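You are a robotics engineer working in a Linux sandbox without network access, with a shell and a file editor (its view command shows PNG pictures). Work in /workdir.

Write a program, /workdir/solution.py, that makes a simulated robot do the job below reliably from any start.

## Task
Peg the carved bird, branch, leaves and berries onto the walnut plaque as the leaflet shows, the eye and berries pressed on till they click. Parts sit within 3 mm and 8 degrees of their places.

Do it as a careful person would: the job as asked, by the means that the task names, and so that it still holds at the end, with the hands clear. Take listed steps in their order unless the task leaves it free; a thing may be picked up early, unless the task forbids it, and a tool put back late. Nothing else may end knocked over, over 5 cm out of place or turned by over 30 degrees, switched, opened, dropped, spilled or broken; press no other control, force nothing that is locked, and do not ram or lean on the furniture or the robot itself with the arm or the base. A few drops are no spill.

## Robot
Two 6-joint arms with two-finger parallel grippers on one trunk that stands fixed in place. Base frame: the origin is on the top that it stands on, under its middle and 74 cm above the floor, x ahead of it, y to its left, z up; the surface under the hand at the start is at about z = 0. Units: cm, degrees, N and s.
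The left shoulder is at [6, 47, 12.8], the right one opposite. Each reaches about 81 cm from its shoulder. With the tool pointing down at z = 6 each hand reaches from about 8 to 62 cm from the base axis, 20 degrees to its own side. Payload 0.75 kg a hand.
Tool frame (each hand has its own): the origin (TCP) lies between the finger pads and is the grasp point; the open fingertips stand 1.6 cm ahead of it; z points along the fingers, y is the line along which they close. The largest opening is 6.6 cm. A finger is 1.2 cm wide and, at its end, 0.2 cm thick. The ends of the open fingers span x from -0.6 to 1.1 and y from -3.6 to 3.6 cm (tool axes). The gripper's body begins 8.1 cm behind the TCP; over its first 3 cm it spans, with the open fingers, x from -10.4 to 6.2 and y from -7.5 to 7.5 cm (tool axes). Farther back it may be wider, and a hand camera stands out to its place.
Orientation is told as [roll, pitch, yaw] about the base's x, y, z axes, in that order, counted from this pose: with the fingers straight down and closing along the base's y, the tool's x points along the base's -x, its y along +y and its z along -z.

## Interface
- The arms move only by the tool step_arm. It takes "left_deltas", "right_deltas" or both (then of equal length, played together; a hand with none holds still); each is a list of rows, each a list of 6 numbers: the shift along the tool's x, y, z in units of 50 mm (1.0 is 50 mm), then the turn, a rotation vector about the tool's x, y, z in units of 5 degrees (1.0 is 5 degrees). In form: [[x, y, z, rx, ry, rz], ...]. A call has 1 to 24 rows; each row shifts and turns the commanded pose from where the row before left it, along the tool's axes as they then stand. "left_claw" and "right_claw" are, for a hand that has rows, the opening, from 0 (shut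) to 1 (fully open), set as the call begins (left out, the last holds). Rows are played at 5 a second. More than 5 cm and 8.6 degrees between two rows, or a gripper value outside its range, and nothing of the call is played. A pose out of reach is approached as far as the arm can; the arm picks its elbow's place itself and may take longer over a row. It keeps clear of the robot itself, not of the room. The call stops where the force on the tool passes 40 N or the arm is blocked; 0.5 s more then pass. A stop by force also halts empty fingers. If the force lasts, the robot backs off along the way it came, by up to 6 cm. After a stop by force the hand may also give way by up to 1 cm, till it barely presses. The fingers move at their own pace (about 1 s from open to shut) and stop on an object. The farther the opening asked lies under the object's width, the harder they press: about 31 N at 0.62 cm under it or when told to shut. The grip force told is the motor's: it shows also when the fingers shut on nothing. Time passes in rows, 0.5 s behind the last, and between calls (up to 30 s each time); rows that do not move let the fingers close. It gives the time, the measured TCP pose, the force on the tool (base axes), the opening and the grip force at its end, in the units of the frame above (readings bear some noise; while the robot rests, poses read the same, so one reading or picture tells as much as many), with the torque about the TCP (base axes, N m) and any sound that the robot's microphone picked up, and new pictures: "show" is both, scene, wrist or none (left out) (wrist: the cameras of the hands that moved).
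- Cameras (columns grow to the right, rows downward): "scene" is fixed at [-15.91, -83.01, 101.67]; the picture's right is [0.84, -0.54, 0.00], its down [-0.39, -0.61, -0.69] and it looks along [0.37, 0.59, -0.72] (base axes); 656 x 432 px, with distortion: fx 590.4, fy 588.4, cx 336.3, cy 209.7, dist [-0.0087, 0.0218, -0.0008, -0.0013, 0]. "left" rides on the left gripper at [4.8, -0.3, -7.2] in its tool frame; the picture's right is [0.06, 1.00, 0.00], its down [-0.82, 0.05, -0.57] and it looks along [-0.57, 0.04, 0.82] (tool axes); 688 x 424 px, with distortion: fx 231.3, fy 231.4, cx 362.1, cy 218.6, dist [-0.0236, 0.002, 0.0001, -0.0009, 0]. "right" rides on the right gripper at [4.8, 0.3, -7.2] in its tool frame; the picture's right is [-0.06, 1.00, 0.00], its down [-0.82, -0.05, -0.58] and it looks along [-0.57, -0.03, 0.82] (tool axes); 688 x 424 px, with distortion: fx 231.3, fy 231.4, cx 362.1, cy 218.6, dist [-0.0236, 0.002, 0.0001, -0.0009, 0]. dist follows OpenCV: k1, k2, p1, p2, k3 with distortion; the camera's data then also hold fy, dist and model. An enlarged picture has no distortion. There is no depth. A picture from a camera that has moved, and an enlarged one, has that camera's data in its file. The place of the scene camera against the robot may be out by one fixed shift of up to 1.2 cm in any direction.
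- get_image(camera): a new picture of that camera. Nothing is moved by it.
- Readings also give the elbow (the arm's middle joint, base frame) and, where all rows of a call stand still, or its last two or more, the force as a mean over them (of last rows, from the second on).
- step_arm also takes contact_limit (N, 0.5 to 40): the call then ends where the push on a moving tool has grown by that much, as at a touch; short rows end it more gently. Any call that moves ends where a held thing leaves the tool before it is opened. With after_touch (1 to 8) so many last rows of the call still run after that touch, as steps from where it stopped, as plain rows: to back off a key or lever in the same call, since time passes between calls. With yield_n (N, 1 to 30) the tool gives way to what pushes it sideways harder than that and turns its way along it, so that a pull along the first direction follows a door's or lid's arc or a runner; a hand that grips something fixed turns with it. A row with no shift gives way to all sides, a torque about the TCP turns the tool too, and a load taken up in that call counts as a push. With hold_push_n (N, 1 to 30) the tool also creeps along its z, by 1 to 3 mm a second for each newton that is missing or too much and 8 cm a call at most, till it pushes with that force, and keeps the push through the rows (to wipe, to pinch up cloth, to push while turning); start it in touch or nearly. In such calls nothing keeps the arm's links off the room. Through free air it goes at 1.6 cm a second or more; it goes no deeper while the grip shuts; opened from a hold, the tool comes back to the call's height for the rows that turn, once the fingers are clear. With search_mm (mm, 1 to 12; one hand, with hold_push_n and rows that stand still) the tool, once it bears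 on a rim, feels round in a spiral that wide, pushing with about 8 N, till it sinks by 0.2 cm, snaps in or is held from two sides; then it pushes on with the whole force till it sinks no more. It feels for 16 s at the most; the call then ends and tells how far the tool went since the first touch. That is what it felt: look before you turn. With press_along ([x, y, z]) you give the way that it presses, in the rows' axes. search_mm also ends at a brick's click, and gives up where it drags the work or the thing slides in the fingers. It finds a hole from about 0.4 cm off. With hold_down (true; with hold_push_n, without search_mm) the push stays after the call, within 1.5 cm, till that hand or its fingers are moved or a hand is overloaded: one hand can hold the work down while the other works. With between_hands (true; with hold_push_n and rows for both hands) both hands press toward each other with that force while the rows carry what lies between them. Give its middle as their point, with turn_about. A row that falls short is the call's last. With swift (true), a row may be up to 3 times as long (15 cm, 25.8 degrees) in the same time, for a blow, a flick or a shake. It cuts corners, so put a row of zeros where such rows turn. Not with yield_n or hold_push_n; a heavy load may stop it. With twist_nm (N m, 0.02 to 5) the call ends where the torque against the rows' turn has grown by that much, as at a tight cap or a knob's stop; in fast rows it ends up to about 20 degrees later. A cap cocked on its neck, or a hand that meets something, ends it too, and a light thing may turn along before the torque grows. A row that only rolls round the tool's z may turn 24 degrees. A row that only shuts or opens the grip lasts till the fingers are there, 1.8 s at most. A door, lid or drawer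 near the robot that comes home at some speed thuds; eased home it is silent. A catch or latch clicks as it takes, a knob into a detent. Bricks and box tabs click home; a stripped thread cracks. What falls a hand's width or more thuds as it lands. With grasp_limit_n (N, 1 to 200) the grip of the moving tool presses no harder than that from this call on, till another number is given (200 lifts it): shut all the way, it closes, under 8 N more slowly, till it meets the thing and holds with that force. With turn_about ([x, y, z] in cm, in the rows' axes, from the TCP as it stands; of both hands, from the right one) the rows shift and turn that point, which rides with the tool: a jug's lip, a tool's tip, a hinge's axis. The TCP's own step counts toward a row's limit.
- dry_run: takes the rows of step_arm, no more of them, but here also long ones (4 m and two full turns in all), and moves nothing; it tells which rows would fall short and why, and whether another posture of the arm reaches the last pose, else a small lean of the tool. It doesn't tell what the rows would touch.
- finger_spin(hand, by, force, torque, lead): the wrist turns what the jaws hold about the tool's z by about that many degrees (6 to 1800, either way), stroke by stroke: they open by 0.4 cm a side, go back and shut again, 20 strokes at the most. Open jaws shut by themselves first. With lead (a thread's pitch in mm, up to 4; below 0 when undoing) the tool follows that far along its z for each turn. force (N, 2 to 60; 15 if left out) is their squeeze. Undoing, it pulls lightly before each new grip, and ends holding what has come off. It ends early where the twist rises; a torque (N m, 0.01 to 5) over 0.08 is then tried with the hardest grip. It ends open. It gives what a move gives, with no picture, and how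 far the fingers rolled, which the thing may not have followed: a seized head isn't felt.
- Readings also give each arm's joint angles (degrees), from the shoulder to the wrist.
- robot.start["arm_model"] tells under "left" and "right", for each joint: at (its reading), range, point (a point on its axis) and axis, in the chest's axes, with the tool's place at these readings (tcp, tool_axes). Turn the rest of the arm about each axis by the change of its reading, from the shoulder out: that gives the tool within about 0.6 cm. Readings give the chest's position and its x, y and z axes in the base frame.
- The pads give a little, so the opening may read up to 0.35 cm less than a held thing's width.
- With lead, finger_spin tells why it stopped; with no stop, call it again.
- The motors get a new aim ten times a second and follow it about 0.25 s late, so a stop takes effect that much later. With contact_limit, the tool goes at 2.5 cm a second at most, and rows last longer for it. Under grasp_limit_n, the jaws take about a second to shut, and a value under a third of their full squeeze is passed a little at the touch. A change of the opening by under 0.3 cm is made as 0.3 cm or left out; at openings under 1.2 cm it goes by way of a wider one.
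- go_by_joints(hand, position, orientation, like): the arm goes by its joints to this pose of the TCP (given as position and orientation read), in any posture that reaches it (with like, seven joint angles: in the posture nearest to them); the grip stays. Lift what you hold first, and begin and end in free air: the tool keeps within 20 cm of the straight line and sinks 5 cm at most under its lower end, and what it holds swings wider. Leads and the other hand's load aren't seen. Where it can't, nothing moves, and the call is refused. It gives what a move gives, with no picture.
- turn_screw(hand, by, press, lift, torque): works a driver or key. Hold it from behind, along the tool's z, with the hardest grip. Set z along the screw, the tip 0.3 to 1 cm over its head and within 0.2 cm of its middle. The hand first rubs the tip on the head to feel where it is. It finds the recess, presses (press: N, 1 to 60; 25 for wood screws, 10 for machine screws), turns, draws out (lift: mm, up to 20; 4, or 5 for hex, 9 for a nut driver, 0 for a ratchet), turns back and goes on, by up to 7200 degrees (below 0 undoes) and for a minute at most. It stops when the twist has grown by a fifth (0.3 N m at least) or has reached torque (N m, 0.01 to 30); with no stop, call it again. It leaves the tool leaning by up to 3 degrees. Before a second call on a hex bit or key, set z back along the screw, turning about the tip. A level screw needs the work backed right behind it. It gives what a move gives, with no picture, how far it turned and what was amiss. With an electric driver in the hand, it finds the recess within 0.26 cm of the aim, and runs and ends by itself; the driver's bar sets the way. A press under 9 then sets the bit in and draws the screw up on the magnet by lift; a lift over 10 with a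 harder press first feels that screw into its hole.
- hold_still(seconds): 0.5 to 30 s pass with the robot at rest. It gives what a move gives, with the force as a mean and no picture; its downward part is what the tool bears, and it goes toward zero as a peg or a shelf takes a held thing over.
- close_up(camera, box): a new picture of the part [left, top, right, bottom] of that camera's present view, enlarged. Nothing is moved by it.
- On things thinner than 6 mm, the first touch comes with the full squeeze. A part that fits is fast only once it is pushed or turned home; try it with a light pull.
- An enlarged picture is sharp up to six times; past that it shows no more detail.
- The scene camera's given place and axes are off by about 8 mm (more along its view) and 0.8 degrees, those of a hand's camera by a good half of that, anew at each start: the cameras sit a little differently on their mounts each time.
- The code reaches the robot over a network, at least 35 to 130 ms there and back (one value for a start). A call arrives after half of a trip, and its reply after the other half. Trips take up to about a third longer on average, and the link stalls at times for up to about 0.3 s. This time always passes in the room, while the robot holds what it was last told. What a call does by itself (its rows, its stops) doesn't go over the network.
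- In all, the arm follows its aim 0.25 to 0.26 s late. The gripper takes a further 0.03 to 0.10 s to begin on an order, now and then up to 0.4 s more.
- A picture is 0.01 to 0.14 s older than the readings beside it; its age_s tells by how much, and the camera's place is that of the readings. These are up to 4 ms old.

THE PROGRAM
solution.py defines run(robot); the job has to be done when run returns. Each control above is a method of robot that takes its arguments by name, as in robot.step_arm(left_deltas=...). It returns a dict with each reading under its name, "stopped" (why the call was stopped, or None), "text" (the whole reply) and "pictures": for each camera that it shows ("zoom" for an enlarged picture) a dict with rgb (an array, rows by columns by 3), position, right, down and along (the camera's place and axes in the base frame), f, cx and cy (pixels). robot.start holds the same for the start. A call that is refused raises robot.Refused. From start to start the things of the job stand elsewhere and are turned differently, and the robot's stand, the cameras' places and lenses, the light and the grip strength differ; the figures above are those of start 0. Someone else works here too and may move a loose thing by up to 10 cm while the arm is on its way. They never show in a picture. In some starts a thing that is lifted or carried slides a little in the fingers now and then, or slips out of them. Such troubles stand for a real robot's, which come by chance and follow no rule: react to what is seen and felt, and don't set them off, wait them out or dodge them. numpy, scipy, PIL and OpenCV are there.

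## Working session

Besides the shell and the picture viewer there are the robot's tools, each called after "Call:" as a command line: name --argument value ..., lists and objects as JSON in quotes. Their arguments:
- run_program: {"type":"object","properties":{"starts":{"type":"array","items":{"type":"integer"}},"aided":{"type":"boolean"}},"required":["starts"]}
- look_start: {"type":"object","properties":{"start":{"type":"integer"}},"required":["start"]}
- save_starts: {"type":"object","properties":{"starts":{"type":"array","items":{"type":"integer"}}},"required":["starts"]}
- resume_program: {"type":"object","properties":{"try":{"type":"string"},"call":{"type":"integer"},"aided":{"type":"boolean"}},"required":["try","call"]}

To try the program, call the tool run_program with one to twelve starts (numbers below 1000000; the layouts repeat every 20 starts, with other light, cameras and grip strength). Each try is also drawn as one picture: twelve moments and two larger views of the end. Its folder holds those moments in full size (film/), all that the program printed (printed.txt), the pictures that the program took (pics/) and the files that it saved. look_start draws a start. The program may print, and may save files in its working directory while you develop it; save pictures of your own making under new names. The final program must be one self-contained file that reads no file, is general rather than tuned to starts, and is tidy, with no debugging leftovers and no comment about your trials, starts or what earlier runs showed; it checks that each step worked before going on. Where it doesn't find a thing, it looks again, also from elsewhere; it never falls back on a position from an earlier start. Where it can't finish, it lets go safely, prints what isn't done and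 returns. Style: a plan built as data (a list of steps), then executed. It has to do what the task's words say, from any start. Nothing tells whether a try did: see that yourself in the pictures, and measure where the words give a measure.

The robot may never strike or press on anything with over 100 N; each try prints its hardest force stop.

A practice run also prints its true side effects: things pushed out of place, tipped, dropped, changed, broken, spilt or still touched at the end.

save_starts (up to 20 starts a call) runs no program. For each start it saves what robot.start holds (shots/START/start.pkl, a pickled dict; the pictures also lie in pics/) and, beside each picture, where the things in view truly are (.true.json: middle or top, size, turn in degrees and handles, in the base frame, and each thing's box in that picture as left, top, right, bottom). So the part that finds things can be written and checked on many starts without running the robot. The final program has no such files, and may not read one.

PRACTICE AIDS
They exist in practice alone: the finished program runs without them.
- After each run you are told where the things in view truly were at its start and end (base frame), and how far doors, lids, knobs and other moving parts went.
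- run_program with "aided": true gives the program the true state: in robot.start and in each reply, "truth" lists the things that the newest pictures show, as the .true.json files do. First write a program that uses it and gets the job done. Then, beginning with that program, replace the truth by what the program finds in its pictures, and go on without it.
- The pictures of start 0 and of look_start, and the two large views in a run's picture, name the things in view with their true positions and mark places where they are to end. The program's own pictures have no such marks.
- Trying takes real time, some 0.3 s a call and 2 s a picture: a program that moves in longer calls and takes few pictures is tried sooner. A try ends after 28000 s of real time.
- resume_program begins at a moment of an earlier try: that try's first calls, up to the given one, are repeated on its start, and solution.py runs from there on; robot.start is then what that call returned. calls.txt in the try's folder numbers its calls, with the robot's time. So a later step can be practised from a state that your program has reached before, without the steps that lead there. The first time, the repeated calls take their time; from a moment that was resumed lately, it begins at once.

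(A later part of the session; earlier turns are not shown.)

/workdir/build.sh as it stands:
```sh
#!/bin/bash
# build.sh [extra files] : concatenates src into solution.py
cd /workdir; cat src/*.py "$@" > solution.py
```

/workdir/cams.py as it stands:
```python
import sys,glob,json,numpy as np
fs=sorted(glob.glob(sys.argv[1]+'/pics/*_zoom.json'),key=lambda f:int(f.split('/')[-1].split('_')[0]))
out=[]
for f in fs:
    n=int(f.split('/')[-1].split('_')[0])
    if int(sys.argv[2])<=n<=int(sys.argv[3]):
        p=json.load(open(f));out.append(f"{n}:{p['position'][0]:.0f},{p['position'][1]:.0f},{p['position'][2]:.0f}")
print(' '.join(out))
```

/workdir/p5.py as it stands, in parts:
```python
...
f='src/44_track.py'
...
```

Call:
run_program --starts '[109,110,111,112,113,114,115,116,117,118,119,120]'

```text
start 109: the program ran to its end; ended at 1076 s after 912 calls; force stops 0; side effects: none; picture: runs/049_start109/film.png
truly, at the start (base frame, cm): carved branch middle [47.4, 1.0, 2.0], turned -98.0 degrees; carved bird body middle [27.3, 21.3, 2.4], turned -108.0 degrees; carved tail middle [17.7, 31.6, 0.8], turned 27.0 degrees; carved wing middle [49.4, 22.3, 1.9], turned -61.0 degrees; carved leaf middle [18.0, -4.8, 1.4], turned 33.0 degrees; carved leaf middle [15.4, -15.7, 0.8], turned -125.0 degrees; carved leaf middle [24.9, -30.4, 2.0], turned -84.0 degrees; carved leaf middle [24.7, -17.4, 2.0], turned -130.0 degrees; carved leaf middle [39.7, -17.7, 2.0], turned -117.0 degrees; eye bead middle [37.4, 16.7, 1.7], turned 13.0 degrees; wooden berry middle [45.6, -11.2, 2.0], turned -138.0 degrees; wooden berry middle [42.1, -34.9, 2.0], turned -116.0 degrees; wooden berry middle [50.5, -29.3, 2.0], turned -30.0 degrees; walnut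 plaque middle [32.7, 0.0, 2.6], turned -90.0 degrees; bird plaque project board middle [36.2, 0.0, 1.0], turned -90.0 degrees; leaflet middle [64.1, 0.9, 13.3], turned -91.0 degrees
truly, at the end (base frame, cm): carved branch middle [28.9, 5.6, 3.8], turned -90.0 degrees; carved bird body middle [35.6, 1.0, 4.2], turned -90.0 degrees; carved tail middle [28.4, -2.2, 3.8], turned -91.0 degrees; carved wing middle [34.2, -0.2, 5.3], turned -90.0 degrees; carved leaf middle [27.8, -9.1, 3.8], turned -126.0 degrees; carved leaf middle [33.8, -9.3, 3.8], turned -80.0 degrees; carved leaf middle [38.2, -6.1, 3.8], turned -40.0 degrees; carved leaf middle [32.8, 8.2, 3.8], turned 70.0 degrees; carved leaf middle [37.8, 8.6, 3.8], turned 40.0 degrees; eye bead middle [39.1, 1.8, 5.1], turned -78.0 degrees; wooden berry middle [30.6, -5.3, 3.8], turned 141.0 degrees; wooden berry middle [34.0, -4.6, 3.8], turned 86.0 degrees; duster middle [28.5, -44.2, 1.9], its own corners [[37.2, -44.5, 0.1], [25.9, -50.6, 0.1], [28.7, -39.4, 0.1], [34.9, -42.9, 3.6]], 17% lying open; walnut plaque middle [32.8, 0.1, 2.6], turned -90.0 degrees; bird plaque project board middle [36.2, 0.0, 1.0], turned -90.0 degrees
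Setback with the tail: the arm was stopped (stopped in row 15 (left hand): the held thing left the tool; the commanded pose is now the measured one).
All parts are on the plaque.

start 110: the program ran to its end; ended at 874 s after 848 calls; force stops 0; side effects: none; picture: runs/049_start110/film.png
truly, at the start (base frame, cm): carved branch middle [47.8, 1.9, 2.0], turned 76.0 degrees; carved bird body middle [30.2, 21.3, 2.4], turned -84.0 degrees; carved tail middle [20.5, 26.2, 2.0], turned -156.0 degrees; carved wing middle [46.0, 29.8, 1.9], turned 2.0 degrees; carved leaf middle [30.2, -21.0, 2.0], turned 139.0 degrees; carved leaf middle [20.5, -16.9, 2.0], turned 123.0 degrees; carved leaf middle [18.5, -10.3, 0.8], turned 130.0 degrees; carved leaf middle [18.7, -24.0, 0.8], turned -66.0 degrees; carved leaf middle [42.0, -19.5, 2.0], turned -30.0 degrees; eye bead middle [48.5, -7.2, 1.7], turned 41.0 degrees; wooden berry middle [46.8, -19.0, 2.0], turned -94.0 degrees; wooden berry middle [49.3, -30.7, 2.0], turned 169.0 degrees; wooden berry middle [37.6, -33.4, 2.0], turned -136.0 degrees; walnut plaque middle [32.7, 0.0, 2.6], turned -90.0 degrees; bird plaque project board middle [36.2, 0.0, 1.0], turned -90.0 degrees; leaflet middle [64.1, -2.2, 13.3], turned -91.0 degrees
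truly, at the end (base frame, cm): carved branch middle [28.9, 5.4, 3.8], turned -90.0 degrees; carved bird body middle [35.6, 0.8, 4.2], turned -90.0 degrees; carved tail middle [28.4, -2.4, 3.8], turned -90.0 degrees; carved wing middle [34.1, -0.4, 5.3], turned -91.0 degrees; carved leaf middle [37.7, 8.4, 3.8], turned 40.0 degrees; carved leaf middle [33.8, -9.5, 3.8], turned -80.0 degrees; carved leaf middle [38.2, -6.2, 3.8], turned -40.0 degrees; carved leaf middle [27.8, -9.3, 3.8], turned -125.0 degrees; carved leaf middle [32.7, 8.0, 3.8], turned 70.0 degrees; eye bead middle [39.1, 1.6, 5.1], turned 58.0 degrees; wooden berry middle [25.9, 4.9, 3.8], turned 69.0 degrees; wooden berry middle [34.0, -4.8, 3.8], turned -72.0 degrees; wooden berry middle [30.6, -5.5, 3.8], turned -78.0 degrees; duster middle [28.5, -44.2, 1.9], its own corners [[37.2, -44.5, 0.1], [25.9, -50.6, 0.1], [28.7, -39.4, 0.1], [35.0, -42.8, 3.6]], 17% lying open; walnut plaque middle [32.8, -0.1, 2.6], turned -90.0 degrees; bird plaque project board middle [36.2, 0.0, 1.0], turned -90.0 degrees
Setback with the leaf 5: the part has slid too far in the fingers.
All parts are on the plaque.

start 111: the program ran to its end; ended at 950 s after 875 calls; force stops 0; side effects: none; picture: runs/049_start111/film.png
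truly, at the start (base frame, cm): carved branch middle [47.6, 18.6, 2.0], turned 78.0 degrees; carved bird body middle [15.6, 8.2, 1.2], turned 99.0 degrees; carved tail middle [23.7, 29.3, 2.0], turned -46.0 degrees; carved wing middle [47.6, 29.9, 1.9], turned -54.0 degrees; carved leaf middle [18.3, -7.8, 0.8], turned -84.0 degrees; carved leaf middle [30.2, -30.1, 2.0], turned -12.0 degrees; carved leaf middle [18.5, -19.8, 0.8], turned -67.0 degrees; carved leaf middle [32.5, -19.2, 2.0], turned -85.0 degrees; eye bead middle [50.6, 1.3, 1.7], turned -67.0 degrees; wooden berry middle [49.6, -18.9, 2.0], turned 177.0 degrees; wooden berry middle [43.5, -35.8, 2.0], turned 79.0 degrees; wooden berry middle [39.8, -24.6, 2.0], turned -37.0 degrees; walnut plaque middle [32.7, 0.0, 2.6], turned -90.0 degrees; bird plaque project board middle [36.2, 0.0, 1.0], turned -90.0 degrees; duster middle [28.5, -44.2, 1.9], its own corners [[37.2, -44.5, 0.1], [25.9, -50.6, 0.1], [28.7, -39.4, 0.1], [34.9, -42.9, 3.6]], 17% lying open; leaflet middle [63.6, 1.6, 13.3], turned -90.0 degrees
truly, at the end (base frame, cm): carved branch middle [28.8, 5.5, 3.8], turned -89.0 degrees; carved bird body middle [35.5, 1.0, 4.2], turned -89.0 degrees; carved tail middle [28.3, -2.4, 3.8], turned -89.0 degrees; carved wing middle [34.1, -0.3, 5.3], turned -89.0 degrees; carved leaf middle [33.8, -9.4, 3.8], turned -79.0 degrees; carved leaf middle [37.6, 8.6, 3.8], turned 41.0 degrees; carved leaf middle [38.2, -6.1, 3.8], turned -40.0 degrees; carved leaf middle [27.8, -9.2, 3.8], turned -124.0 degrees; carved leaf middle [32.6, 8.1, 3.8], turned 71.0 degrees; eye bead middle [39.0, 1.9, 5.1], turned -21.0 degrees; wooden berry middle [34.0, -4.6, 3.8], turned 141.0 degrees; wooden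 berry middle [30.6, -5.4, 3.8], turned 124.0 degrees; wooden berry middle [25.9, 5.0, 3.8], turned -23.0 degrees; duster middle [28.5, -44.2, 1.9], its own corners [[37.2, -44.5, 0.1], [25.9, -50.6, 0.1], [28.7, -39.4, 0.1], [34.9, -42.9, 3.6]], 17% lying open; walnut plaque middle [32.7, 0.1, 2.6], turned -89.0 degrees; bird plaque project board middle [36.2, 0.0, 1.0], turned -90.0 degrees
Setback with the leaf 4: the arm was stopped (stopped in row 14 (right hand): the held thing left the tool; the commanded pose is now the measured one).
Setback with the berry 3: the arm was stopped (stopped in row 10 (left hand): the arm was blocked; the commanded pose is now the measured one).
Setback with the berry 3: the arm was stopped (stopped in row 4 (left hand): the arm was blocked; the commanded pose is now the measured one).
Setback with the berry 3: the arm was stopped (stopped in row 4 (left hand): the arm was blocked; the commanded pose is now the measured one).
All parts are on the plaque.

start 112: the program ran to its end; ended at 1019 s after 876 calls; force stops 0; side effects: none; picture: runs/049_start112/film.png
truly, at the start (base frame, cm): carved branch middle [49.1, -19.2, 2.0], turned -85.0 degrees; carved bird body middle [28.0, 21.4, 2.4], turned -171.0 degrees; carved tail middle [30.7, 31.8, 2.0], turned -15.0 degrees; carved wing middle [47.7, 35.1, 1.9], turned -13.0 degrees; carved leaf middle [18.8, -9.3, 0.8], turned -85.0 degrees; carved leaf middle [24.7, -29.5, 2.0], turned -98.0 degrees; carved leaf middle [15.8, -24.1, 0.8], turned 50.0 degrees; carved leaf middle [23.7, -17.3, 2.0], turned -121.0 degrees; carved leaf middle [32.9, -20.8, 2.0], turned 28.0 degrees; eye bead middle [38.1, 19.0, 1.7], turned 167.0 degrees; wooden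 berry middle [47.0, -6.6, 2.0], turned -108.0 degrees; wooden berry middle [45.6, -33.1, 2.0], turned -55.0 degrees; wooden berry middle [33.0, -26.8, 2.0], turned 85.0 degrees; walnut plaque middle [32.7, 0.0, 2.6], turned -90.0 degrees; bird plaque project board middle [36.2, 0.0, 1.0], turned -90.0 degrees; duster middle [28.5, -44.2, 1.9], its own corners [[37.2, -44.5, 0.1], [25.9, -50.6, 0.1], [28.7, -39.4, 0.1], [35.0, -42.8, 3.6]], 17% lying open
truly, at the end (base frame, cm): carved branch middle [29.0, 5.6, 3.8], turned -90.0 degrees; carved bird body middle [35.6, 1.0, 4.2], turned -89.0 degrees; carved tail middle [28.4, -2.2, 3.8], turned -90.0 degrees; carved wing middle [34.2, -0.2, 5.3], turned -89.0 degrees; carved leaf middle [27.8, -9.1, 3.8], turned -125.0 degrees; carved leaf middle [38.2, -6.1, 3.8], turned -40.0 degrees; carved leaf middle [33.8, -9.4, 3.8], turned -80.0 degrees; carved leaf middle [32.8, 8.1, 3.8], turned 70.0 degrees; carved leaf middle [37.8, 8.5, 3.8], turned 40.0 degrees; eye bead middle [39.1, 1.9, 5.1], turned 77.0 degrees; wooden berry middle [30.6, -5.3, 3.8], turned -108.0 degrees; wooden berry middle [34.0, -4.6, 3.8], turned 72.0 degrees; wooden berry middle [26.0, 5.1, 3.8], turned -72.0 degrees; duster middle [28.5, -44.2, 1.9], its own corners [[37.2, -44.5, 0.1], [25.9, -50.6, 0.1], [28.7, -39.4, 0.1], [35.0, -42.8, 3.6]], 17% lying open; walnut plaque middle [32.8, 0.1, 2.6], turned -90.0 degrees; bird plaque project board middle [36.2, 0.0, 1.0], turned -90.0 degrees
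Setback with the branch: the part was not seen clearly from the hand.
Setback with the berry 3: the part has slid too far in the fingers.
Setback with the berry 3: the part has slid too far in the fingers.
All parts are on the plaque.

start 113: the program ran to its end; ended at 912 s after 812 calls; force stops 0; side effects: none; picture: runs/049_start113/film.png
truly, at the start (base frame, cm): carved branch middle [34.6, -20.3, 2.0], turned -32.0 degrees; carved bird body middle [15.7, 7.2, 1.2], turned -116.0 degrees; carved tail middle [21.1, 30.5, 2.0], turned 90.0 degrees; carved wing middle [44.0, 25.9, 1.9], turned 77.0 degrees; carved leaf middle [21.5, -20.2, 2.0], turned 38.0 degrees; carved leaf middle [16.4, -35.1, 0.8], turned -75.0 degrees; carved leaf middle [21.2, -29.1, 2.0], turned -106.0 degrees; carved leaf middle [31.2, -29.5, 2.0], turned -70.0 degrees; carved leaf middle [48.4, -14.0, 2.0], turned 95.0 degrees; eye bead middle [46.5, 21.6, 1.7], turned 30.0 degrees; wooden berry middle [49.5, -8.5, 2.0], turned 8.0 degrees; wooden berry middle [35.9, -28.7, 2.0], turned -40.0 degrees; wooden berry middle [47.4, -37.0, 0.8], turned 0.0 degrees; walnut plaque middle [32.7, 0.0, 2.6], turned -90.0 degrees; bird plaque project board middle [36.2, 0.0, 1.0], turned -90.0 degrees; leaflet middle [63.5, 0.0, 13.3], turned -90.0 degrees
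truly, at the end (base frame, cm): carved branch middle [28.8, 5.4, 3.8], turned -90.0 degrees; carved bird body middle [35.4, 0.8, 4.2], turned -89.0 degrees; carved tail middle [28.2, -2.4, 3.8], turned -90.0 degrees; carved wing middle [34.0, -0.5, 5.3], turned -90.0 degrees; carved leaf middle [33.6, -9.6, 3.8], turned -80.0 degrees; carved leaf middle [38.1, -6.3, 3.8], turned -41.0 degrees; carved leaf middle [27.6, -9.4, 3.8], turned -125.0 degrees; carved leaf middle [37.6, 8.3, 3.8], turned 40.0 degrees; carved leaf middle [32.6, 7.9, 3.8], turned 70.0 degrees; eye bead middle [38.9, 1.6, 5.1], turned -58.0 degrees; wooden berry middle [33.8, -4.8, 3.8], turned -52.0 degrees; wooden berry middle [25.8, 4.9, 3.8], turned 165.0 degrees; wooden berry middle [30.4, -5.5, 3.8], turned -25.0 degrees; duster middle [28.5, -44.2, 1.9], its own corners [[37.2, -44.5, 0.1], [25.9, -50.6, 0.1], [28.7, -39.4, 0.1], [34.9, -42.9, 3.6]], 17% lying open; yellow plug middle [11.5, -65.3, 0.7], turned -90.0 degrees; walnut plaque middle [32.6, -0.1, 2.6], turned -90.0 degrees
All parts are on the plaque.

start 114: the program ran to its end; ended at 590 s after 510 calls; force stops 0; side effects: none; picture: runs/049_start114/film.png
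truly, at the start (base frame, cm): carved branch middle [48.0, 4.9, 2.0], turned 101.0 degrees; carved bird body middle [16.1, 6.6, 1.2], turned -166.0 degrees; carved tail middle [25.2, 32.7, 2.0], turned -82.0 degrees; carved wing middle [43.3, 28.3, 1.9], turned -54.0 degrees; carved leaf middle [29.5, -20.6, 2.0], turned -114.0 degrees; carved leaf middle [19.1, -32.2, 1.4], turned -62.0 degrees; carved leaf middle [17.3, -20.3, 0.8], turned 4.0 degrees; carved leaf middle [17.0, -13.0, 0.8], turned 83.0 degrees; carved leaf middle [48.6, -12.8, 2.0], turned -102.0 degrees; eye bead middle [46.8, 20.3, 1.7], turned -7.0 degrees; wooden berry middle [37.2, -18.0, 2.0], turned -102.0 degrees; wooden berry middle [37.6, -25.4, 2.0], turned -21.0 degrees; wooden berry middle [53.2, -29.5, 0.8], turned 119.0 degrees; walnut plaque middle [32.7, 0.0, 2.6], turned -90.0 degrees; bird plaque project board middle [36.2, 0.0, 1.0], turned -90.0 degrees; leaflet middle [63.5, 0.0, 13.3], turned -90.0 degrees
truly, at the end (base frame, cm): carved branch middle [28.8, 5.4, 3.8], turned -90.0 degrees; carved bird body middle [35.5, 0.8, 4.2], turned -91.0 degrees; carved tail middle [28.2, -2.5, 3.8], turned -90.0 degrees; carved wing middle [34.0, -0.4, 5.3], turned -91.0 degrees; carved leaf middle [32.6, 7.9, 3.8], turned 70.0 degrees; carved leaf middle [19.0, -32.2, 1.4], turned -63.0 degrees; carved leaf middle [17.3, -20.3, 0.8], turned 4.0 degrees; carved leaf middle [27.4, -21.1, 2.0], turned 119.0 degrees; carved leaf middle [37.6, 8.3, 3.8], turned 40.0 degrees; eye bead middle [38.9, 1.6, 5.1], turned -89.0 degrees; wooden berry middle [37.2, -18.0, 2.0], turned -102.0 degrees; wooden berry middle [37.6, -25.4, 2.0], turned -21.0 degrees; wooden berry middle [53.2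, -29.5, 0.8], turned 119.0 degrees; duster middle [28.5, -44.2, 1.9], its own corners [[37.2, -44.5, 0.1], [25.9, -50.6, 0.1], [28.7, -39.4, 0.1], [34.9, -42.8, 3.6]], 17% lying open; yellow plug middle [11.5, -65.3, 0.7], turned -90.0 degrees; walnut plaque middle [32.6, -0.1, 2.6], turned -90.0 degrees
Setback with the leaf 3: the part was not seen clearly from the hand.
Setback with the leaf 3: a pose is out of reach.
Stopped: the hand cannot get clear.
Not done: leaf 3, leaf 4, leaf 5, berry 1, berry 2, berry 3.

start 115: the program ran to its end; ended at 835 s after 737 calls; force stops 0; side effects: none; picture: runs/049_start115/film.png
truly, at the start (base frame, cm): carved branch middle [47.4, 1.0, 2.0], turned -98.0 degrees; carved bird body middle [30.2, 21.3, 2.4], turned -84.0 degrees; carved tail middle [26.4, 37.0, 1.6], turned -169.0 degrees; carved wing middle [43.1, 26.6, 1.9], turned 101.0 degrees; carved leaf middle [31.7, -28.9, 2.0], turned 69.0 degrees; carved leaf middle [22.7, -31.3, 2.0], turned -10.0 degrees; carved leaf middle [16.4, -26.8, 0.8], turned 129.0 degrees; carved leaf middle [16.6, -33.5, 0.8], turned 112.0 degrees; carved leaf middle [46.6, -22.0, 2.0], turned 10.0 degrees; eye bead middle [44.8, 16.8, 1.7], turned 155.0 degrees; wooden berry middle [47.3, -9.7, 2.0], turned -50.0 degrees; wooden berry middle [50.7, -30.0, 2.0], turned -11.0 degrees; wooden berry middle [40.8, -33.7, 2.0], turned 167.0 degrees; walnut plaque middle [32.7, 0.0, 2.6], turned -90.0 degrees; bird plaque project board middle [36.2, 0.0, 1.0], turned -90.0 degrees; leaflet middle [63.5, 0.0, 13.3], turned -90.0 degrees
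truly, at the end (base frame, cm): carved branch middle [28.8, 5.4, 3.8], turned -90.0 degrees; carved bird body middle [35.5, 0.8, 4.2], turned -90.0 degrees; carved tail middle [28.3, -2.5, 3.8], turned -90.0 degrees; carved wing middle [34.1, -0.4, 5.3], turned -90.0 degrees; carved leaf middle [32.6, 7.9, 3.8], turned 71.0 degrees; carved leaf middle [27.7, -9.3, 3.8], turned -125.0 degrees; carved leaf middle [33.7, -9.5, 3.8], turned -79.0 degrees; carved leaf middle [38.1, -6.3, 3.8], turned -40.0 degrees; carved leaf middle [37.6, 8.4, 3.8], turned 40.0 degrees; eye bead middle [39.0, 1.6, 5.1], turned 58.0 degrees; wooden berry middle [25.8, 4.9, 3.8], turned -16.0 degrees; wooden berry middle [30.5, -5.5, 3.8], turned 39.0 degrees; wooden berry middle [33.9, -4.8, 3.8], turned -77.0 degrees; duster middle [28.5, -44.2, 1.9], its own corners [[37.2, -44.5, 0.1], [25.9, -50.6, 0.1], [28.7, -39.4, 0.1], [34.9, -42.9, 3.6]], 17% lying open; walnut plaque middle [32.6, -0.1, 2.6], turned -90.0 degrees; bird plaque project board middle [36.2, 0.0, 1.0], turned -90.0 degrees
All parts are on the plaque.

start 116: the program ran to its end; ended at 819 s after 765 calls; force stops 0; side effects: none; picture: runs/049_start116/film.png
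truly, at the start (base frame, cm): carved branch middle [47.4, 1.0, 2.0], turned -98.0 degrees; carved bird body middle [15.9, 14.0, 1.8], turned -127.0 degrees; carved tail middle [24.9, 29.8, 2.0], turned -179.0 degrees; carved wing middle [43.4, 34.1, 1.9], turned 47.0 degrees; carved leaf middle [25.9, -28.2, 2.0], turned -174.0 degrees; carved leaf middle [17.2, -32.6, 0.8], turned -91.0 degrees; carved leaf middle [17.4, -8.8, 1.1], turned 130.0 degrees; carved leaf middle [18.4, -21.4, 1.2], turned 90.0 degrees; carved leaf middle [38.2, -17.4, 2.0], turned 87.0 degrees; eye bead middle [45.7, 17.3, 1.7], turned -13.0 degrees; wooden berry middle [46.8, -20.1, 2.0], turned -49.0 degrees; wooden berry middle [41.8, -29.8, 2.0], turned 69.0 degrees; wooden berry middle [42.2, -34.6, 2.0], turned -80.0 degrees; walnut plaque middle [32.7, 0.0, 2.6], turned -90.0 degrees; bird plaque project board middle [36.2, 0.0, 1.0], turned -90.0 degrees; leaflet middle [63.9, -1.4, 13.3], turned -89.0 degrees
truly, at the end (base frame, cm): carved branch middle [28.8, 5.4, 3.8], turned -90.0 degrees; carved bird body middle [35.5, 0.8, 4.2], turned -90.0 degrees; carved tail middle [28.2, -2.5, 3.8], turned -90.0 degrees; carved wing middle [34.0, -0.4, 5.3], turned -90.0 degrees; carved leaf middle [32.6, 7.9, 3.8], turned 70.0 degrees; carved leaf middle [28.7, -2.2, 5.3], turned 50.0 degrees; carved leaf middle [38.1, -6.3, 3.8], turned -40.0 degrees; carved leaf middle [33.7, -9.5, 3.8], turned -80.0 degrees; carved leaf middle [37.6, 8.3, 3.8], turned 40.0 degrees; eye bead middle [38.9, 1.7, 5.1], turned 11.0 degrees; wooden berry middle [46.8, -20.1, 2.0], turned -49.0 degrees; wooden berry middle [41.8, -29.8, 2.0], turned 69.0 degrees; wooden berry middle [42.2,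 -34.6, 2.0], turned -80.0 degrees; duster middle [28.5, -44.2, 1.9], its own corners [[37.2, -44.5, 0.1], [25.9, -50.6, 0.1], [28.7, -39.4, 0.1], [34.9, -42.9, 3.6]], 17% lying open; walnut plaque middle [32.6, -0.1, 2.6], turned -90.0 degrees; bird plaque project board middle [36.2, 0.0, 1.0], turned -90.0 degrees
Setback with the leaf 2: the part has slid too far in the fingers.
Setback with the leaf 5: there is no way to take the part.
Setback with the leaf 5: there is no way to take the part.
Setback with the leaf 5: there is no way to take the part.
Setback with the leaf 5: there is no way to take the part.
Setback with the leaf 5: there is no way to take the part.
Setback with the leaf 5: there is no way to take the part.
Setback with the leaf 5: there is no way to take the part.
Setback with the leaf 5: there is no way to take the part.
Setback with the leaf 5: there is no way to take the part.
Setback with the leaf 5: there is no way to take the part.
Setback with the leaf 5: there is no way to take the part.
Setback with the leaf 5: there is no way to take the part.
Setback with the leaf 5: there is no way to take the part.
Setback with the leaf 5: there is no way to take the part.
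Setback with the leaf 5: there is no way to take the part.
Setback with the leaf 5: there is no way to take the part.
Stopped: there were too many setbacks.
Not done: leaf 5, berry 1, berry 2, berry 3.

start 117: the program ran to its end; ended at 480 s after 436 calls; force stops 0; side effects: none; picture: runs/049_start117/film.png
truly, at the start (base frame, cm): carved branch middle [49.9, 0.3, 2.0], turned 92.0 degrees; carved bird body middle [25.3, 22.5, 2.4], turned 86.0 degrees; carved tail middle [29.1, 35.2, 2.0], turned 175.0 degrees; carved wing middle [44.7, 26.2, 1.9], turned -75.0 degrees; carved leaf middle [31.5, -17.3, 2.0], turned -72.0 degrees; carved leaf middle [19.3, -33.0, 1.6], turned 9.0 degrees; carved leaf middle [15.6, -16.7, 0.8], turned 65.0 degrees; carved leaf middle [17.3, -23.1, 0.8], turned -72.0 degrees; carved leaf middle [37.7, -20.5, 2.0], turned -85.0 degrees; eye bead middle [49.8, -9.6, 1.7], turned 66.0 degrees; wooden berry middle [42.1, -16.4, 2.0], turned 146.0 degrees; wooden berry middle [41.7, -27.8, 2.0], turned 19.0 degrees; walnut plaque middle [32.7, 0.0, 2.6], turned -90.0 degrees; bird plaque project board middle [36.2, 0.0, 1.0], turned -90.0 degrees; duster middle [28.5, -44.2, 1.9], its own corners [[37.2, -44.5, 0.1], [25.9, -50.6, 0.1], [28.7, -39.4, 0.1], [34.9, -42.8, 3.7]], 17% lying open; leaflet middle [63.7, 1.4, 13.3], turned -89.0 degrees
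truly, at the end (base frame, cm): carved branch middle [28.8, 5.6, 3.8], turned -90.0 degrees; carved bird body middle [35.5, 1.0, 4.2], turned -90.0 degrees; carved tail middle [28.2, -2.3, 3.8], turned -90.0 degrees; carved wing middle [34.0, -0.3, 5.3], turned -90.0 degrees; carved leaf middle [31.5, -17.3, 2.0], turned -72.0 degrees; carved leaf middle [19.3, -33.0, 1.6], turned 9.0 degrees; carved leaf middle [15.6, -16.7, 0.8], turned 65.0 degrees; carved leaf middle [17.3, -23.1, 0.8], turned -72.0 degrees; carved leaf middle [37.7, -20.6, 2.0], turned -85.0 degrees; eye bead middle [49.8, -9.6, 1.7], turned 66.0 degrees; wooden berry middle [42.1, -16.4, 2.0], turned 146.0 degrees; wooden berry middle [41.7, -27.8, 2.0], turned 19.0 degrees; wooden berry middle [49.7, -33.7, 2.0], turned 42.0 degrees; duster middle [28.5, -44.2, 1.9], its own corners [[37.2, -44.5, 0.1], [25.9, -50.6, 0.1], [28.7, -39.4, 0.1], [34.9, -42.8, 3.7]], 17% lying open; walnut plaque middle [32.7, 0.1, 2.6], turned -90.0 degrees; bird plaque project board middle [36.2, 0.0, 1.0], turned -90.0 degrees
Setback with the branch: the part was not seen clearly from the hand.
Setback with the tail: the part has slid too far in the fingers.
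Setback with the eye: there is no way to take the part.
Setback with the eye: there is no way to take the part.
Setback with the eye: there is no way to take the part.
Setback with the eye: there is no way to take the part.
Setback with the eye: there is no way to take the part.
Setback with the eye: there is no way to take the part.
Setback with the eye: there is no way to take the part.
Setback with the eye: there is no way to take the part.
Setback with the eye: there is no way to take the part.
Setback with the eye: there is no way to take the part.
Setback with the eye: there is no way to take the part.
Setback with the eye: there is no way to take the part.
Setback with the eye: there is no way to take the part.
Setback with the eye: there is no way to take the part.
Setback with the eye: there is no way to take the part.
Setback with the eye: there is no way to take the part.
Stopped: there were too many setbacks.
Not done: eye, leaf 1, leaf 2, leaf 3, leaf 4, leaf 5, berry 1, berry 2, berry 3.

start 118: the program ran to its end; ended at 941 s after 874 calls; force stops 0; side effects: none; picture: runs/049_start118/film.png
truly, at the start (base frame, cm): carved branch middle [47.4, 2.5, 2.0], turned -75.0 degrees; carved bird body middle [24.6, 18.7, 2.4], turned -85.0 degrees; carved tail middle [24.9, 37.5, 1.5], turned 105.0 degrees; carved wing middle [41.5, 25.7, 1.9], turned -125.0 degrees; carved leaf middle [18.2, -5.9, 0.8], turned -86.0 degrees; carved leaf middle [30.2, -16.9, 2.0], turned 52.0 degrees; carved leaf middle [15.8, -15.2, 0.8], turned -97.0 degrees; carved leaf middle [31.2, -29.5, 2.0], turned -70.0 degrees; carved leaf middle [50.1, -15.3, 2.0], turned 67.0 degrees; eye bead middle [50.0, 16.7, 1.7], turned 13.0 degrees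; wooden berry middle [45.4, -10.5, 2.0], turned -50.0 degrees; wooden berry middle [51.0, -28.0, 2.0], turned 134.0 degrees; wooden berry middle [48.5, -22.4, 2.0], turned 60.0 degrees; walnut plaque middle [32.7, 0.0, 2.6], turned -90.0 degrees; bird plaque project board middle [36.2, 0.0, 1.0], turned -90.0 degrees; duster middle [28.5, -44.2, 1.9], its own corners [[37.2, -44.5, 0.1], [25.9, -50.6, 0.1], [28.7, -39.4, 0.1], [34.9, -42.9, 3.6]], 17% lying open
truly, at the end (base frame, cm): carved branch middle [28.8, 5.6, 3.8], turned -90.0 degrees; carved bird body middle [35.5, 1.0, 4.2], turned -89.0 degrees; carved tail middle [28.3, -2.3, 3.8], turned -90.0 degrees; carved wing middle [34.1, -0.3, 5.3], turned -89.0 degrees; carved leaf middle [33.7, -9.4, 3.8], turned -79.0 degrees; carved leaf middle [32.7, 8.1, 3.8], turned 71.0 degrees; carved leaf middle [27.7, -9.2, 3.8], turned -125.0 degrees; carved leaf middle [37.7, 8.5, 3.8], turned 41.0 degrees; carved leaf middle [38.1, -6.1, 3.8], turned -41.0 degrees; eye bead middle [39.0, 1.9, 5.1], turned 15.0 degrees; wooden berry middle [34.0, -4.6, 3.8], turned 77.0 degrees; wooden berry middle [30.5, -5.3, 3.8], turned -159.0 degrees; wooden berry middle [25.9, 5.1, 3.8], turned -145.0 degrees; duster middle [28.5, -44.2, 1.9], its own corners [[37.2, -44.5, 0.1], [25.9, -50.6, 0.1], [28.7, -39.4, 0.1], [34.9, -42.9, 3.6]], 17% lying open; yellow plug middle [11.5, -65.3, 0.7], turned -90.0 degrees; walnut plaque middle [32.7, 0.1, 2.6], turned -90.0 degrees
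Setback with the tail: the part was not seen clearly from the hand.
All parts are on the plaque.

start 119: the program ran to its end; ended at 1167 s after 1032 calls; force stops 0; side effects: none; picture: runs/049_start119/film.png
truly, at the start (base frame, cm): carved branch middle [49.2, 0.0, 2.0], turned 80.0 degrees; carved bird body middle [26.4, 19.2, 2.4], turned 91.0 degrees; carved tail middle [19.2, 33.1, 1.6], turned 101.0 degrees; carved wing middle [42.3, 30.0, 1.9], turned -78.0 degrees; carved leaf middle [27.8, -21.3, 2.0], turned -26.0 degrees; carved leaf middle [18.0, -6.0, 0.8], turned 141.0 degrees; carved leaf middle [31.2, -29.5, 2.0], turned -70.0 degrees; carved leaf middle [38.1, -18.2, 2.0], turned 143.0 degrees; eye bead middle [44.7, 12.9, 1.7], turned -155.0 degrees; wooden berry middle [45.0, -15.5, 2.0], turned 71.0 degrees; wooden berry middle [37.7, -26.9, 2.0], turned 87.0 degrees; walnut plaque middle [32.7, 0.0, 2.6], turned -90.0 degrees; bird plaque project board middle [36.2, 0.0, 1.0], turned -90.0 degrees; leaflet middle [64.0, -0.2, 13.3], turned -91.0 degrees; duster middle [28.5, -44.2, 1.9], its own corners [[37.2, -44.5, 0.1], [25.9, -50.6, 0.1], [28.7, -39.4, 0.1], [34.9, -42.9, 3.6]], 17% lying open
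truly, at the end (base frame, cm): carved branch middle [28.7, 5.5, 3.8], turned -90.0 degrees; carved bird body middle [35.5, 1.0, 4.2], turned -90.0 degrees; carved tail middle [28.2, -2.3, 3.8], turned -88.0 degrees; carved wing middle [34.0, -0.3, 5.3], turned -90.0 degrees; carved leaf middle [38.1, -6.1, 3.8], turned -40.0 degrees; carved leaf middle [33.7, -9.3, 3.8], turned -80.0 degrees; carved leaf middle [27.6, -9.2, 3.8], turned -125.0 degrees; carved leaf middle [37.6, 8.5, 3.8], turned 40.0 degrees; carved leaf middle [32.6, 8.1, 3.8], turned 70.0 degrees; eye bead middle [38.9, 1.8, 5.1], turned 120.0 degrees; wooden berry middle [25.8, 5.1, 3.8], turned 101.0 degrees; wooden berry middle [30.6, -4.0, 4.1], turned 102.0 degrees; wooden berry middle [33.8, -4.6, 3.8], turned -154.0 degrees; duster middle [28.5, -44.2, 1.9], its own corners [[37.2, -44.5, 0.1], [25.9, -50.6, 0.1], [28.7, -39.4, 0.1], [34.9, -42.9, 3.6]], 17% lying open; yellow plug middle [11.5, -65.3, 0.7], turned -90.0 degrees; walnut plaque middle [32.6, 0.1, 2.6], turned -90.0 degrees
Setback with the berry 3: the part does not sit home on its peg.
Setback with the berry 3: the part was not seen clearly from the hand.
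Setback with the berry 3: there is no way to take the part.
Setback with the berry 3: there is no way to take the part.
Setback with the berry 3: there is no way to take the part.
Setback with the berry 3: there is no way to take the part.
Setback with the berry 3: there is no way to take the part.
Setback with the berry 3: there is no way to take the part.
Setback with the berry 3: there is no way to take the part.
Setback with the berry 3: there is no way to take the part.
Setback with the berry 3: there is no way to take the part.
Setback with the berry 3: there is no way to take the part.
Setback with the berry 3: there is no way to take the part.
Setback with the berry 3: there is no way to take the part.
Setback with the berry 3: there is no way to take the part.
Setback with the berry 3: there is no way to take the part.
Stopped: there were too many setbacks.
Not done: berry 3.

start 120: the program ran to its end; ended at 870 s after 843 calls; force stops 0; side effects: none; picture: runs/049_start120/film.png
truly, at the start (base frame, cm): carved branch middle [47.2, 1.6, 2.0], turned 81.0 degrees; carved bird body middle [23.5, 23.5, 2.4], turned 16.0 degrees; carved tail middle [31.7, 39.2, 0.8], turned -74.0 degrees; carved wing middle [44.0, 24.9, 1.9], turned 171.0 degrees; carved leaf middle [21.0, -18.8, 2.0], turned 28.0 degrees; carved leaf middle [30.7, -22.9, 2.0], turned 92.0 degrees; carved leaf middle [17.5, -32.5, 0.8], turned -14.0 degrees; carved leaf middle [31.2, -29.5, 2.0], turned -70.0 degrees; carved leaf middle [49.3, -13.2, 2.0], turned 136.0 degrees; eye bead middle [38.9, 16.5, 1.7], turned -70.0 degrees; wooden berry middle [47.7, -7.8, 2.0], turned 60.0 degrees; wooden berry middle [36.4, -23.1, 2.0], turned -151.0 degrees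; wooden berry middle [48.1, -32.6, 2.0], turned 175.0 degrees; walnut plaque middle [32.7, 0.0, 2.6], turned -90.0 degrees; bird plaque project board middle [36.2, 0.0, 1.0], turned -90.0 degrees; duster middle [28.5, -44.2, 1.9], its own corners [[37.2, -44.5, 0.1], [25.9, -50.6, 0.1], [28.7, -39.4, 0.1], [34.9, -42.9, 3.6]], 17% lying open
truly, at the end (base frame, cm): carved branch middle [28.9, 5.6, 3.8], turned -90.0 degrees; carved bird body middle [35.6, 1.0, 4.2], turned -90.0 degrees; carved tail middle [28.4, -2.3, 3.8], turned -91.0 degrees; carved wing middle [34.2, -0.3, 5.3], turned -91.0 degrees; carved leaf middle [27.7, -9.1, 3.8], turned -125.0 degrees; carved leaf middle [38.2, -6.2, 3.8], turned -40.0 degrees; carved leaf middle [33.8, -9.4, 3.8], turned -80.0 degrees; carved leaf middle [37.8, 8.5, 3.8], turned 40.0 degrees; carved leaf middle [32.8, 8.1, 3.8], turned 71.0 degrees; eye bead middle [39.0, 1.7, 5.1], turned -71.0 degrees; wooden berry middle [33.9, -4.6, 3.8], turned 180.0 degrees; wooden berry middle [26.0, 5.1, 3.8], turned 62.0 degrees; wooden berry middle [30.5, -5.3, 3.8], turned -140.0 degrees; duster middle [28.5, -44.2, 1.9], its own corners [[37.2, -44.5, 0.1], [25.9, -50.6, 0.1], [28.7, -39.4, 0.1], [34.9, -42.9, 3.6]], 17% lying open; walnut plaque middle [32.8, 0.1, 2.6], turned -90.0 degrees; bird plaque project board middle [36.2, 0.0, 1.0], turned -90.0 degrees
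Setback with the tail: the part was not seen clearly from the hand.
All parts are on the plaque.
```

```bash
cd /workdir && cat > lastn.py <<'E'
import sys,glob,cv2,numpy as np
ims=[]
for a in sys.argv[1:]:
    d,*ns=a.split(':')
    for n in ns:
        fs=sorted(glob.glob(f'runs/{d}/pics/*_zoom.png'),key=lambda f:int(f.split('/')[-1].split('_')[0]));f=fs[int(n)] if int(n)<0 else f'runs/{d}/pics/{int(n):03d}_zoom.png'
        im=cv2.resize(cv2.imread(f),(400,247),interpolation=cv2.INTER_AREA);cv2.putText(im,d.split('start')[1]+' '+f.split('/')[-1].split('_')[0],(4,22),0,.7,(255,255,255),2);ims.append(im)
while len(ims)%3: ims.append(ims[0]*0)
cv2.imwrite('/workdir/pics/m.png',np.vstack([np.hstack(ims[i:i+3]) for i in range(0,len(ims),3)]))
E
python lastn.py 049_start114:-3:-2:-1 049_start116:-1 049_start117:-1 049_start119:-1
echo 114; python cams.py runs/049_start114 470 600; echo 116; python cams.py runs/049_start116 640 770 | cut -c1-700; echo 117; python cams.py runs/049_start117 385 420; echo 111; python cams.py runs/049_start111 740 850
```

```text
114
480:30,2,14 481:30,2,14 483:16,-12,18 485:26,-14,8 499:26,-14,7 502:28,-23,14 512:27,-20,20 514:27,-21,23 516:23,-20,14 520:26,-20,19 522:21,-14,9 540:21,-13,8 544:25,-23,14
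116
655:9,-21,7 657:25,-19,14 669:27,-21,19 672:23,-23,14 686:23,-23,13 688:34,-14,15 689:34,-14,15 691:34,-14,14 692:34,-14,14 708:34,-14,16 709:34,-14,16 712:41,-8,25 714:42,-21,28 716:40,-21,30 718:29,-21,30 720:18,-21,30 723:41,9,25 725:42,22,29 727:41,22,31 729:29,22,31 731:18,21,31 733:21,8,26 735:33,9,26 737:36,9,24 739:43,11,24 741:50,37,25 743:43,36,26 745:30,36,26 747:19,36,26 751:21,-8,25 753:33,-8,25 755:39,-8,25 757:42,-8,24 759:50,-36,25 761:43,-36,25 763:31,-36,25 765:20,-36,25 767:35,-9,21 770:35,-9,20
117
396:47,29,13 399:37,1,17 400:37,1,17 402:37,2,14 403:37,2,14
111
741:51,-35,24 743:43,-36,25 745:31,-36,25 747:19,-37,25 750:25,4,20 752:26,4,24 755:33,-4,20 758:36,1,20 760:36,1,22 762:32,-1,19 764:34,-2,18 766:19,-29,27 768:35,-29,27 770:49,-33,27 772:45,-24,25 774:33,-16,27 776:17,-16,27 778:21,-3,27 780:33,-7,26 782:42,-14,24 791:39,6,25 793:45,21,30 796:39,21,31 798:27,21,31 800:16,21,31 803:40,-7,24 805:42,-20,28 807:40,-20,29 809:29,-21,29 811:18,-21,30 813:20,-8,24 815:33,-7,24 817:40,-7,24 819:43,-9,23 821:51,-35,24 823:43,-35,24 825:31,-36,25 827:20,-36,25 830:19,7,26 832:31,8,26 834:38,8,25 836:41,8,24 839:49,36,25 841:41,36,26 843:29,36,26 845:13,21,20 847:25,4,21 849:25,4,24
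```

View /workdir/pics/m.png

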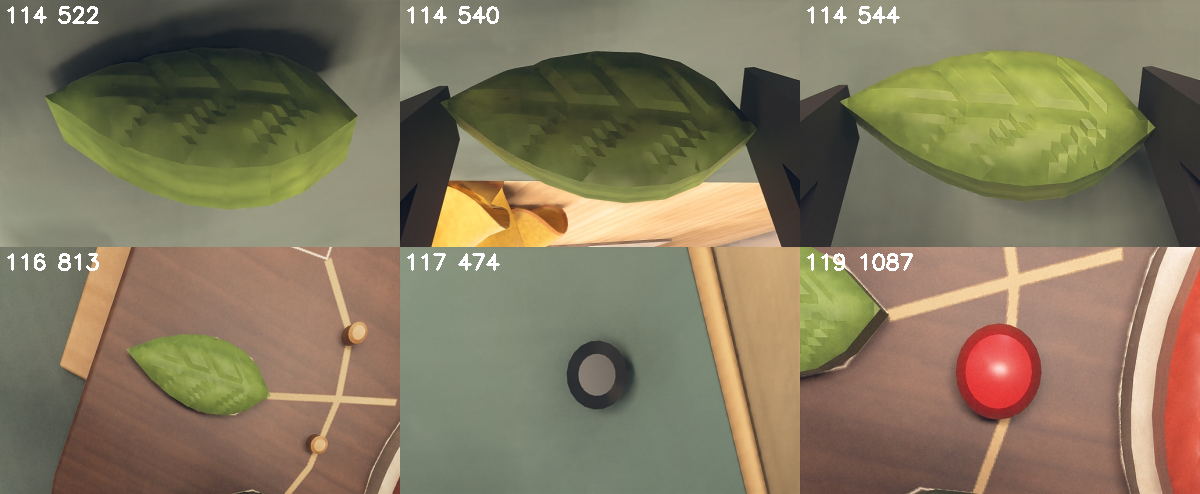

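```bash
cd /workdir && tail -12 runs/049_start114/calls.txt | tr '\n' ';'; cp -r src src_bak9; ./build.sh devtools.py e11.py; cat e11.py | head -5
```

```text
499 573.3 s close_up;500 574.9 s step_arm;501 575.8 s step_arm;502 576.5 s step_arm;503 577.3 s step_arm;504 578.0 s step_arm;505 578.8 s step_arm;506 579.5 s step_arm;507 580.3 s step_arm;508 581.2 s step_arm;509 586.8 s step_arm;510 589.6 s step_arm;_run=run
def run(robot):
    try: _run(robot)
    finally: dump(robot)
```

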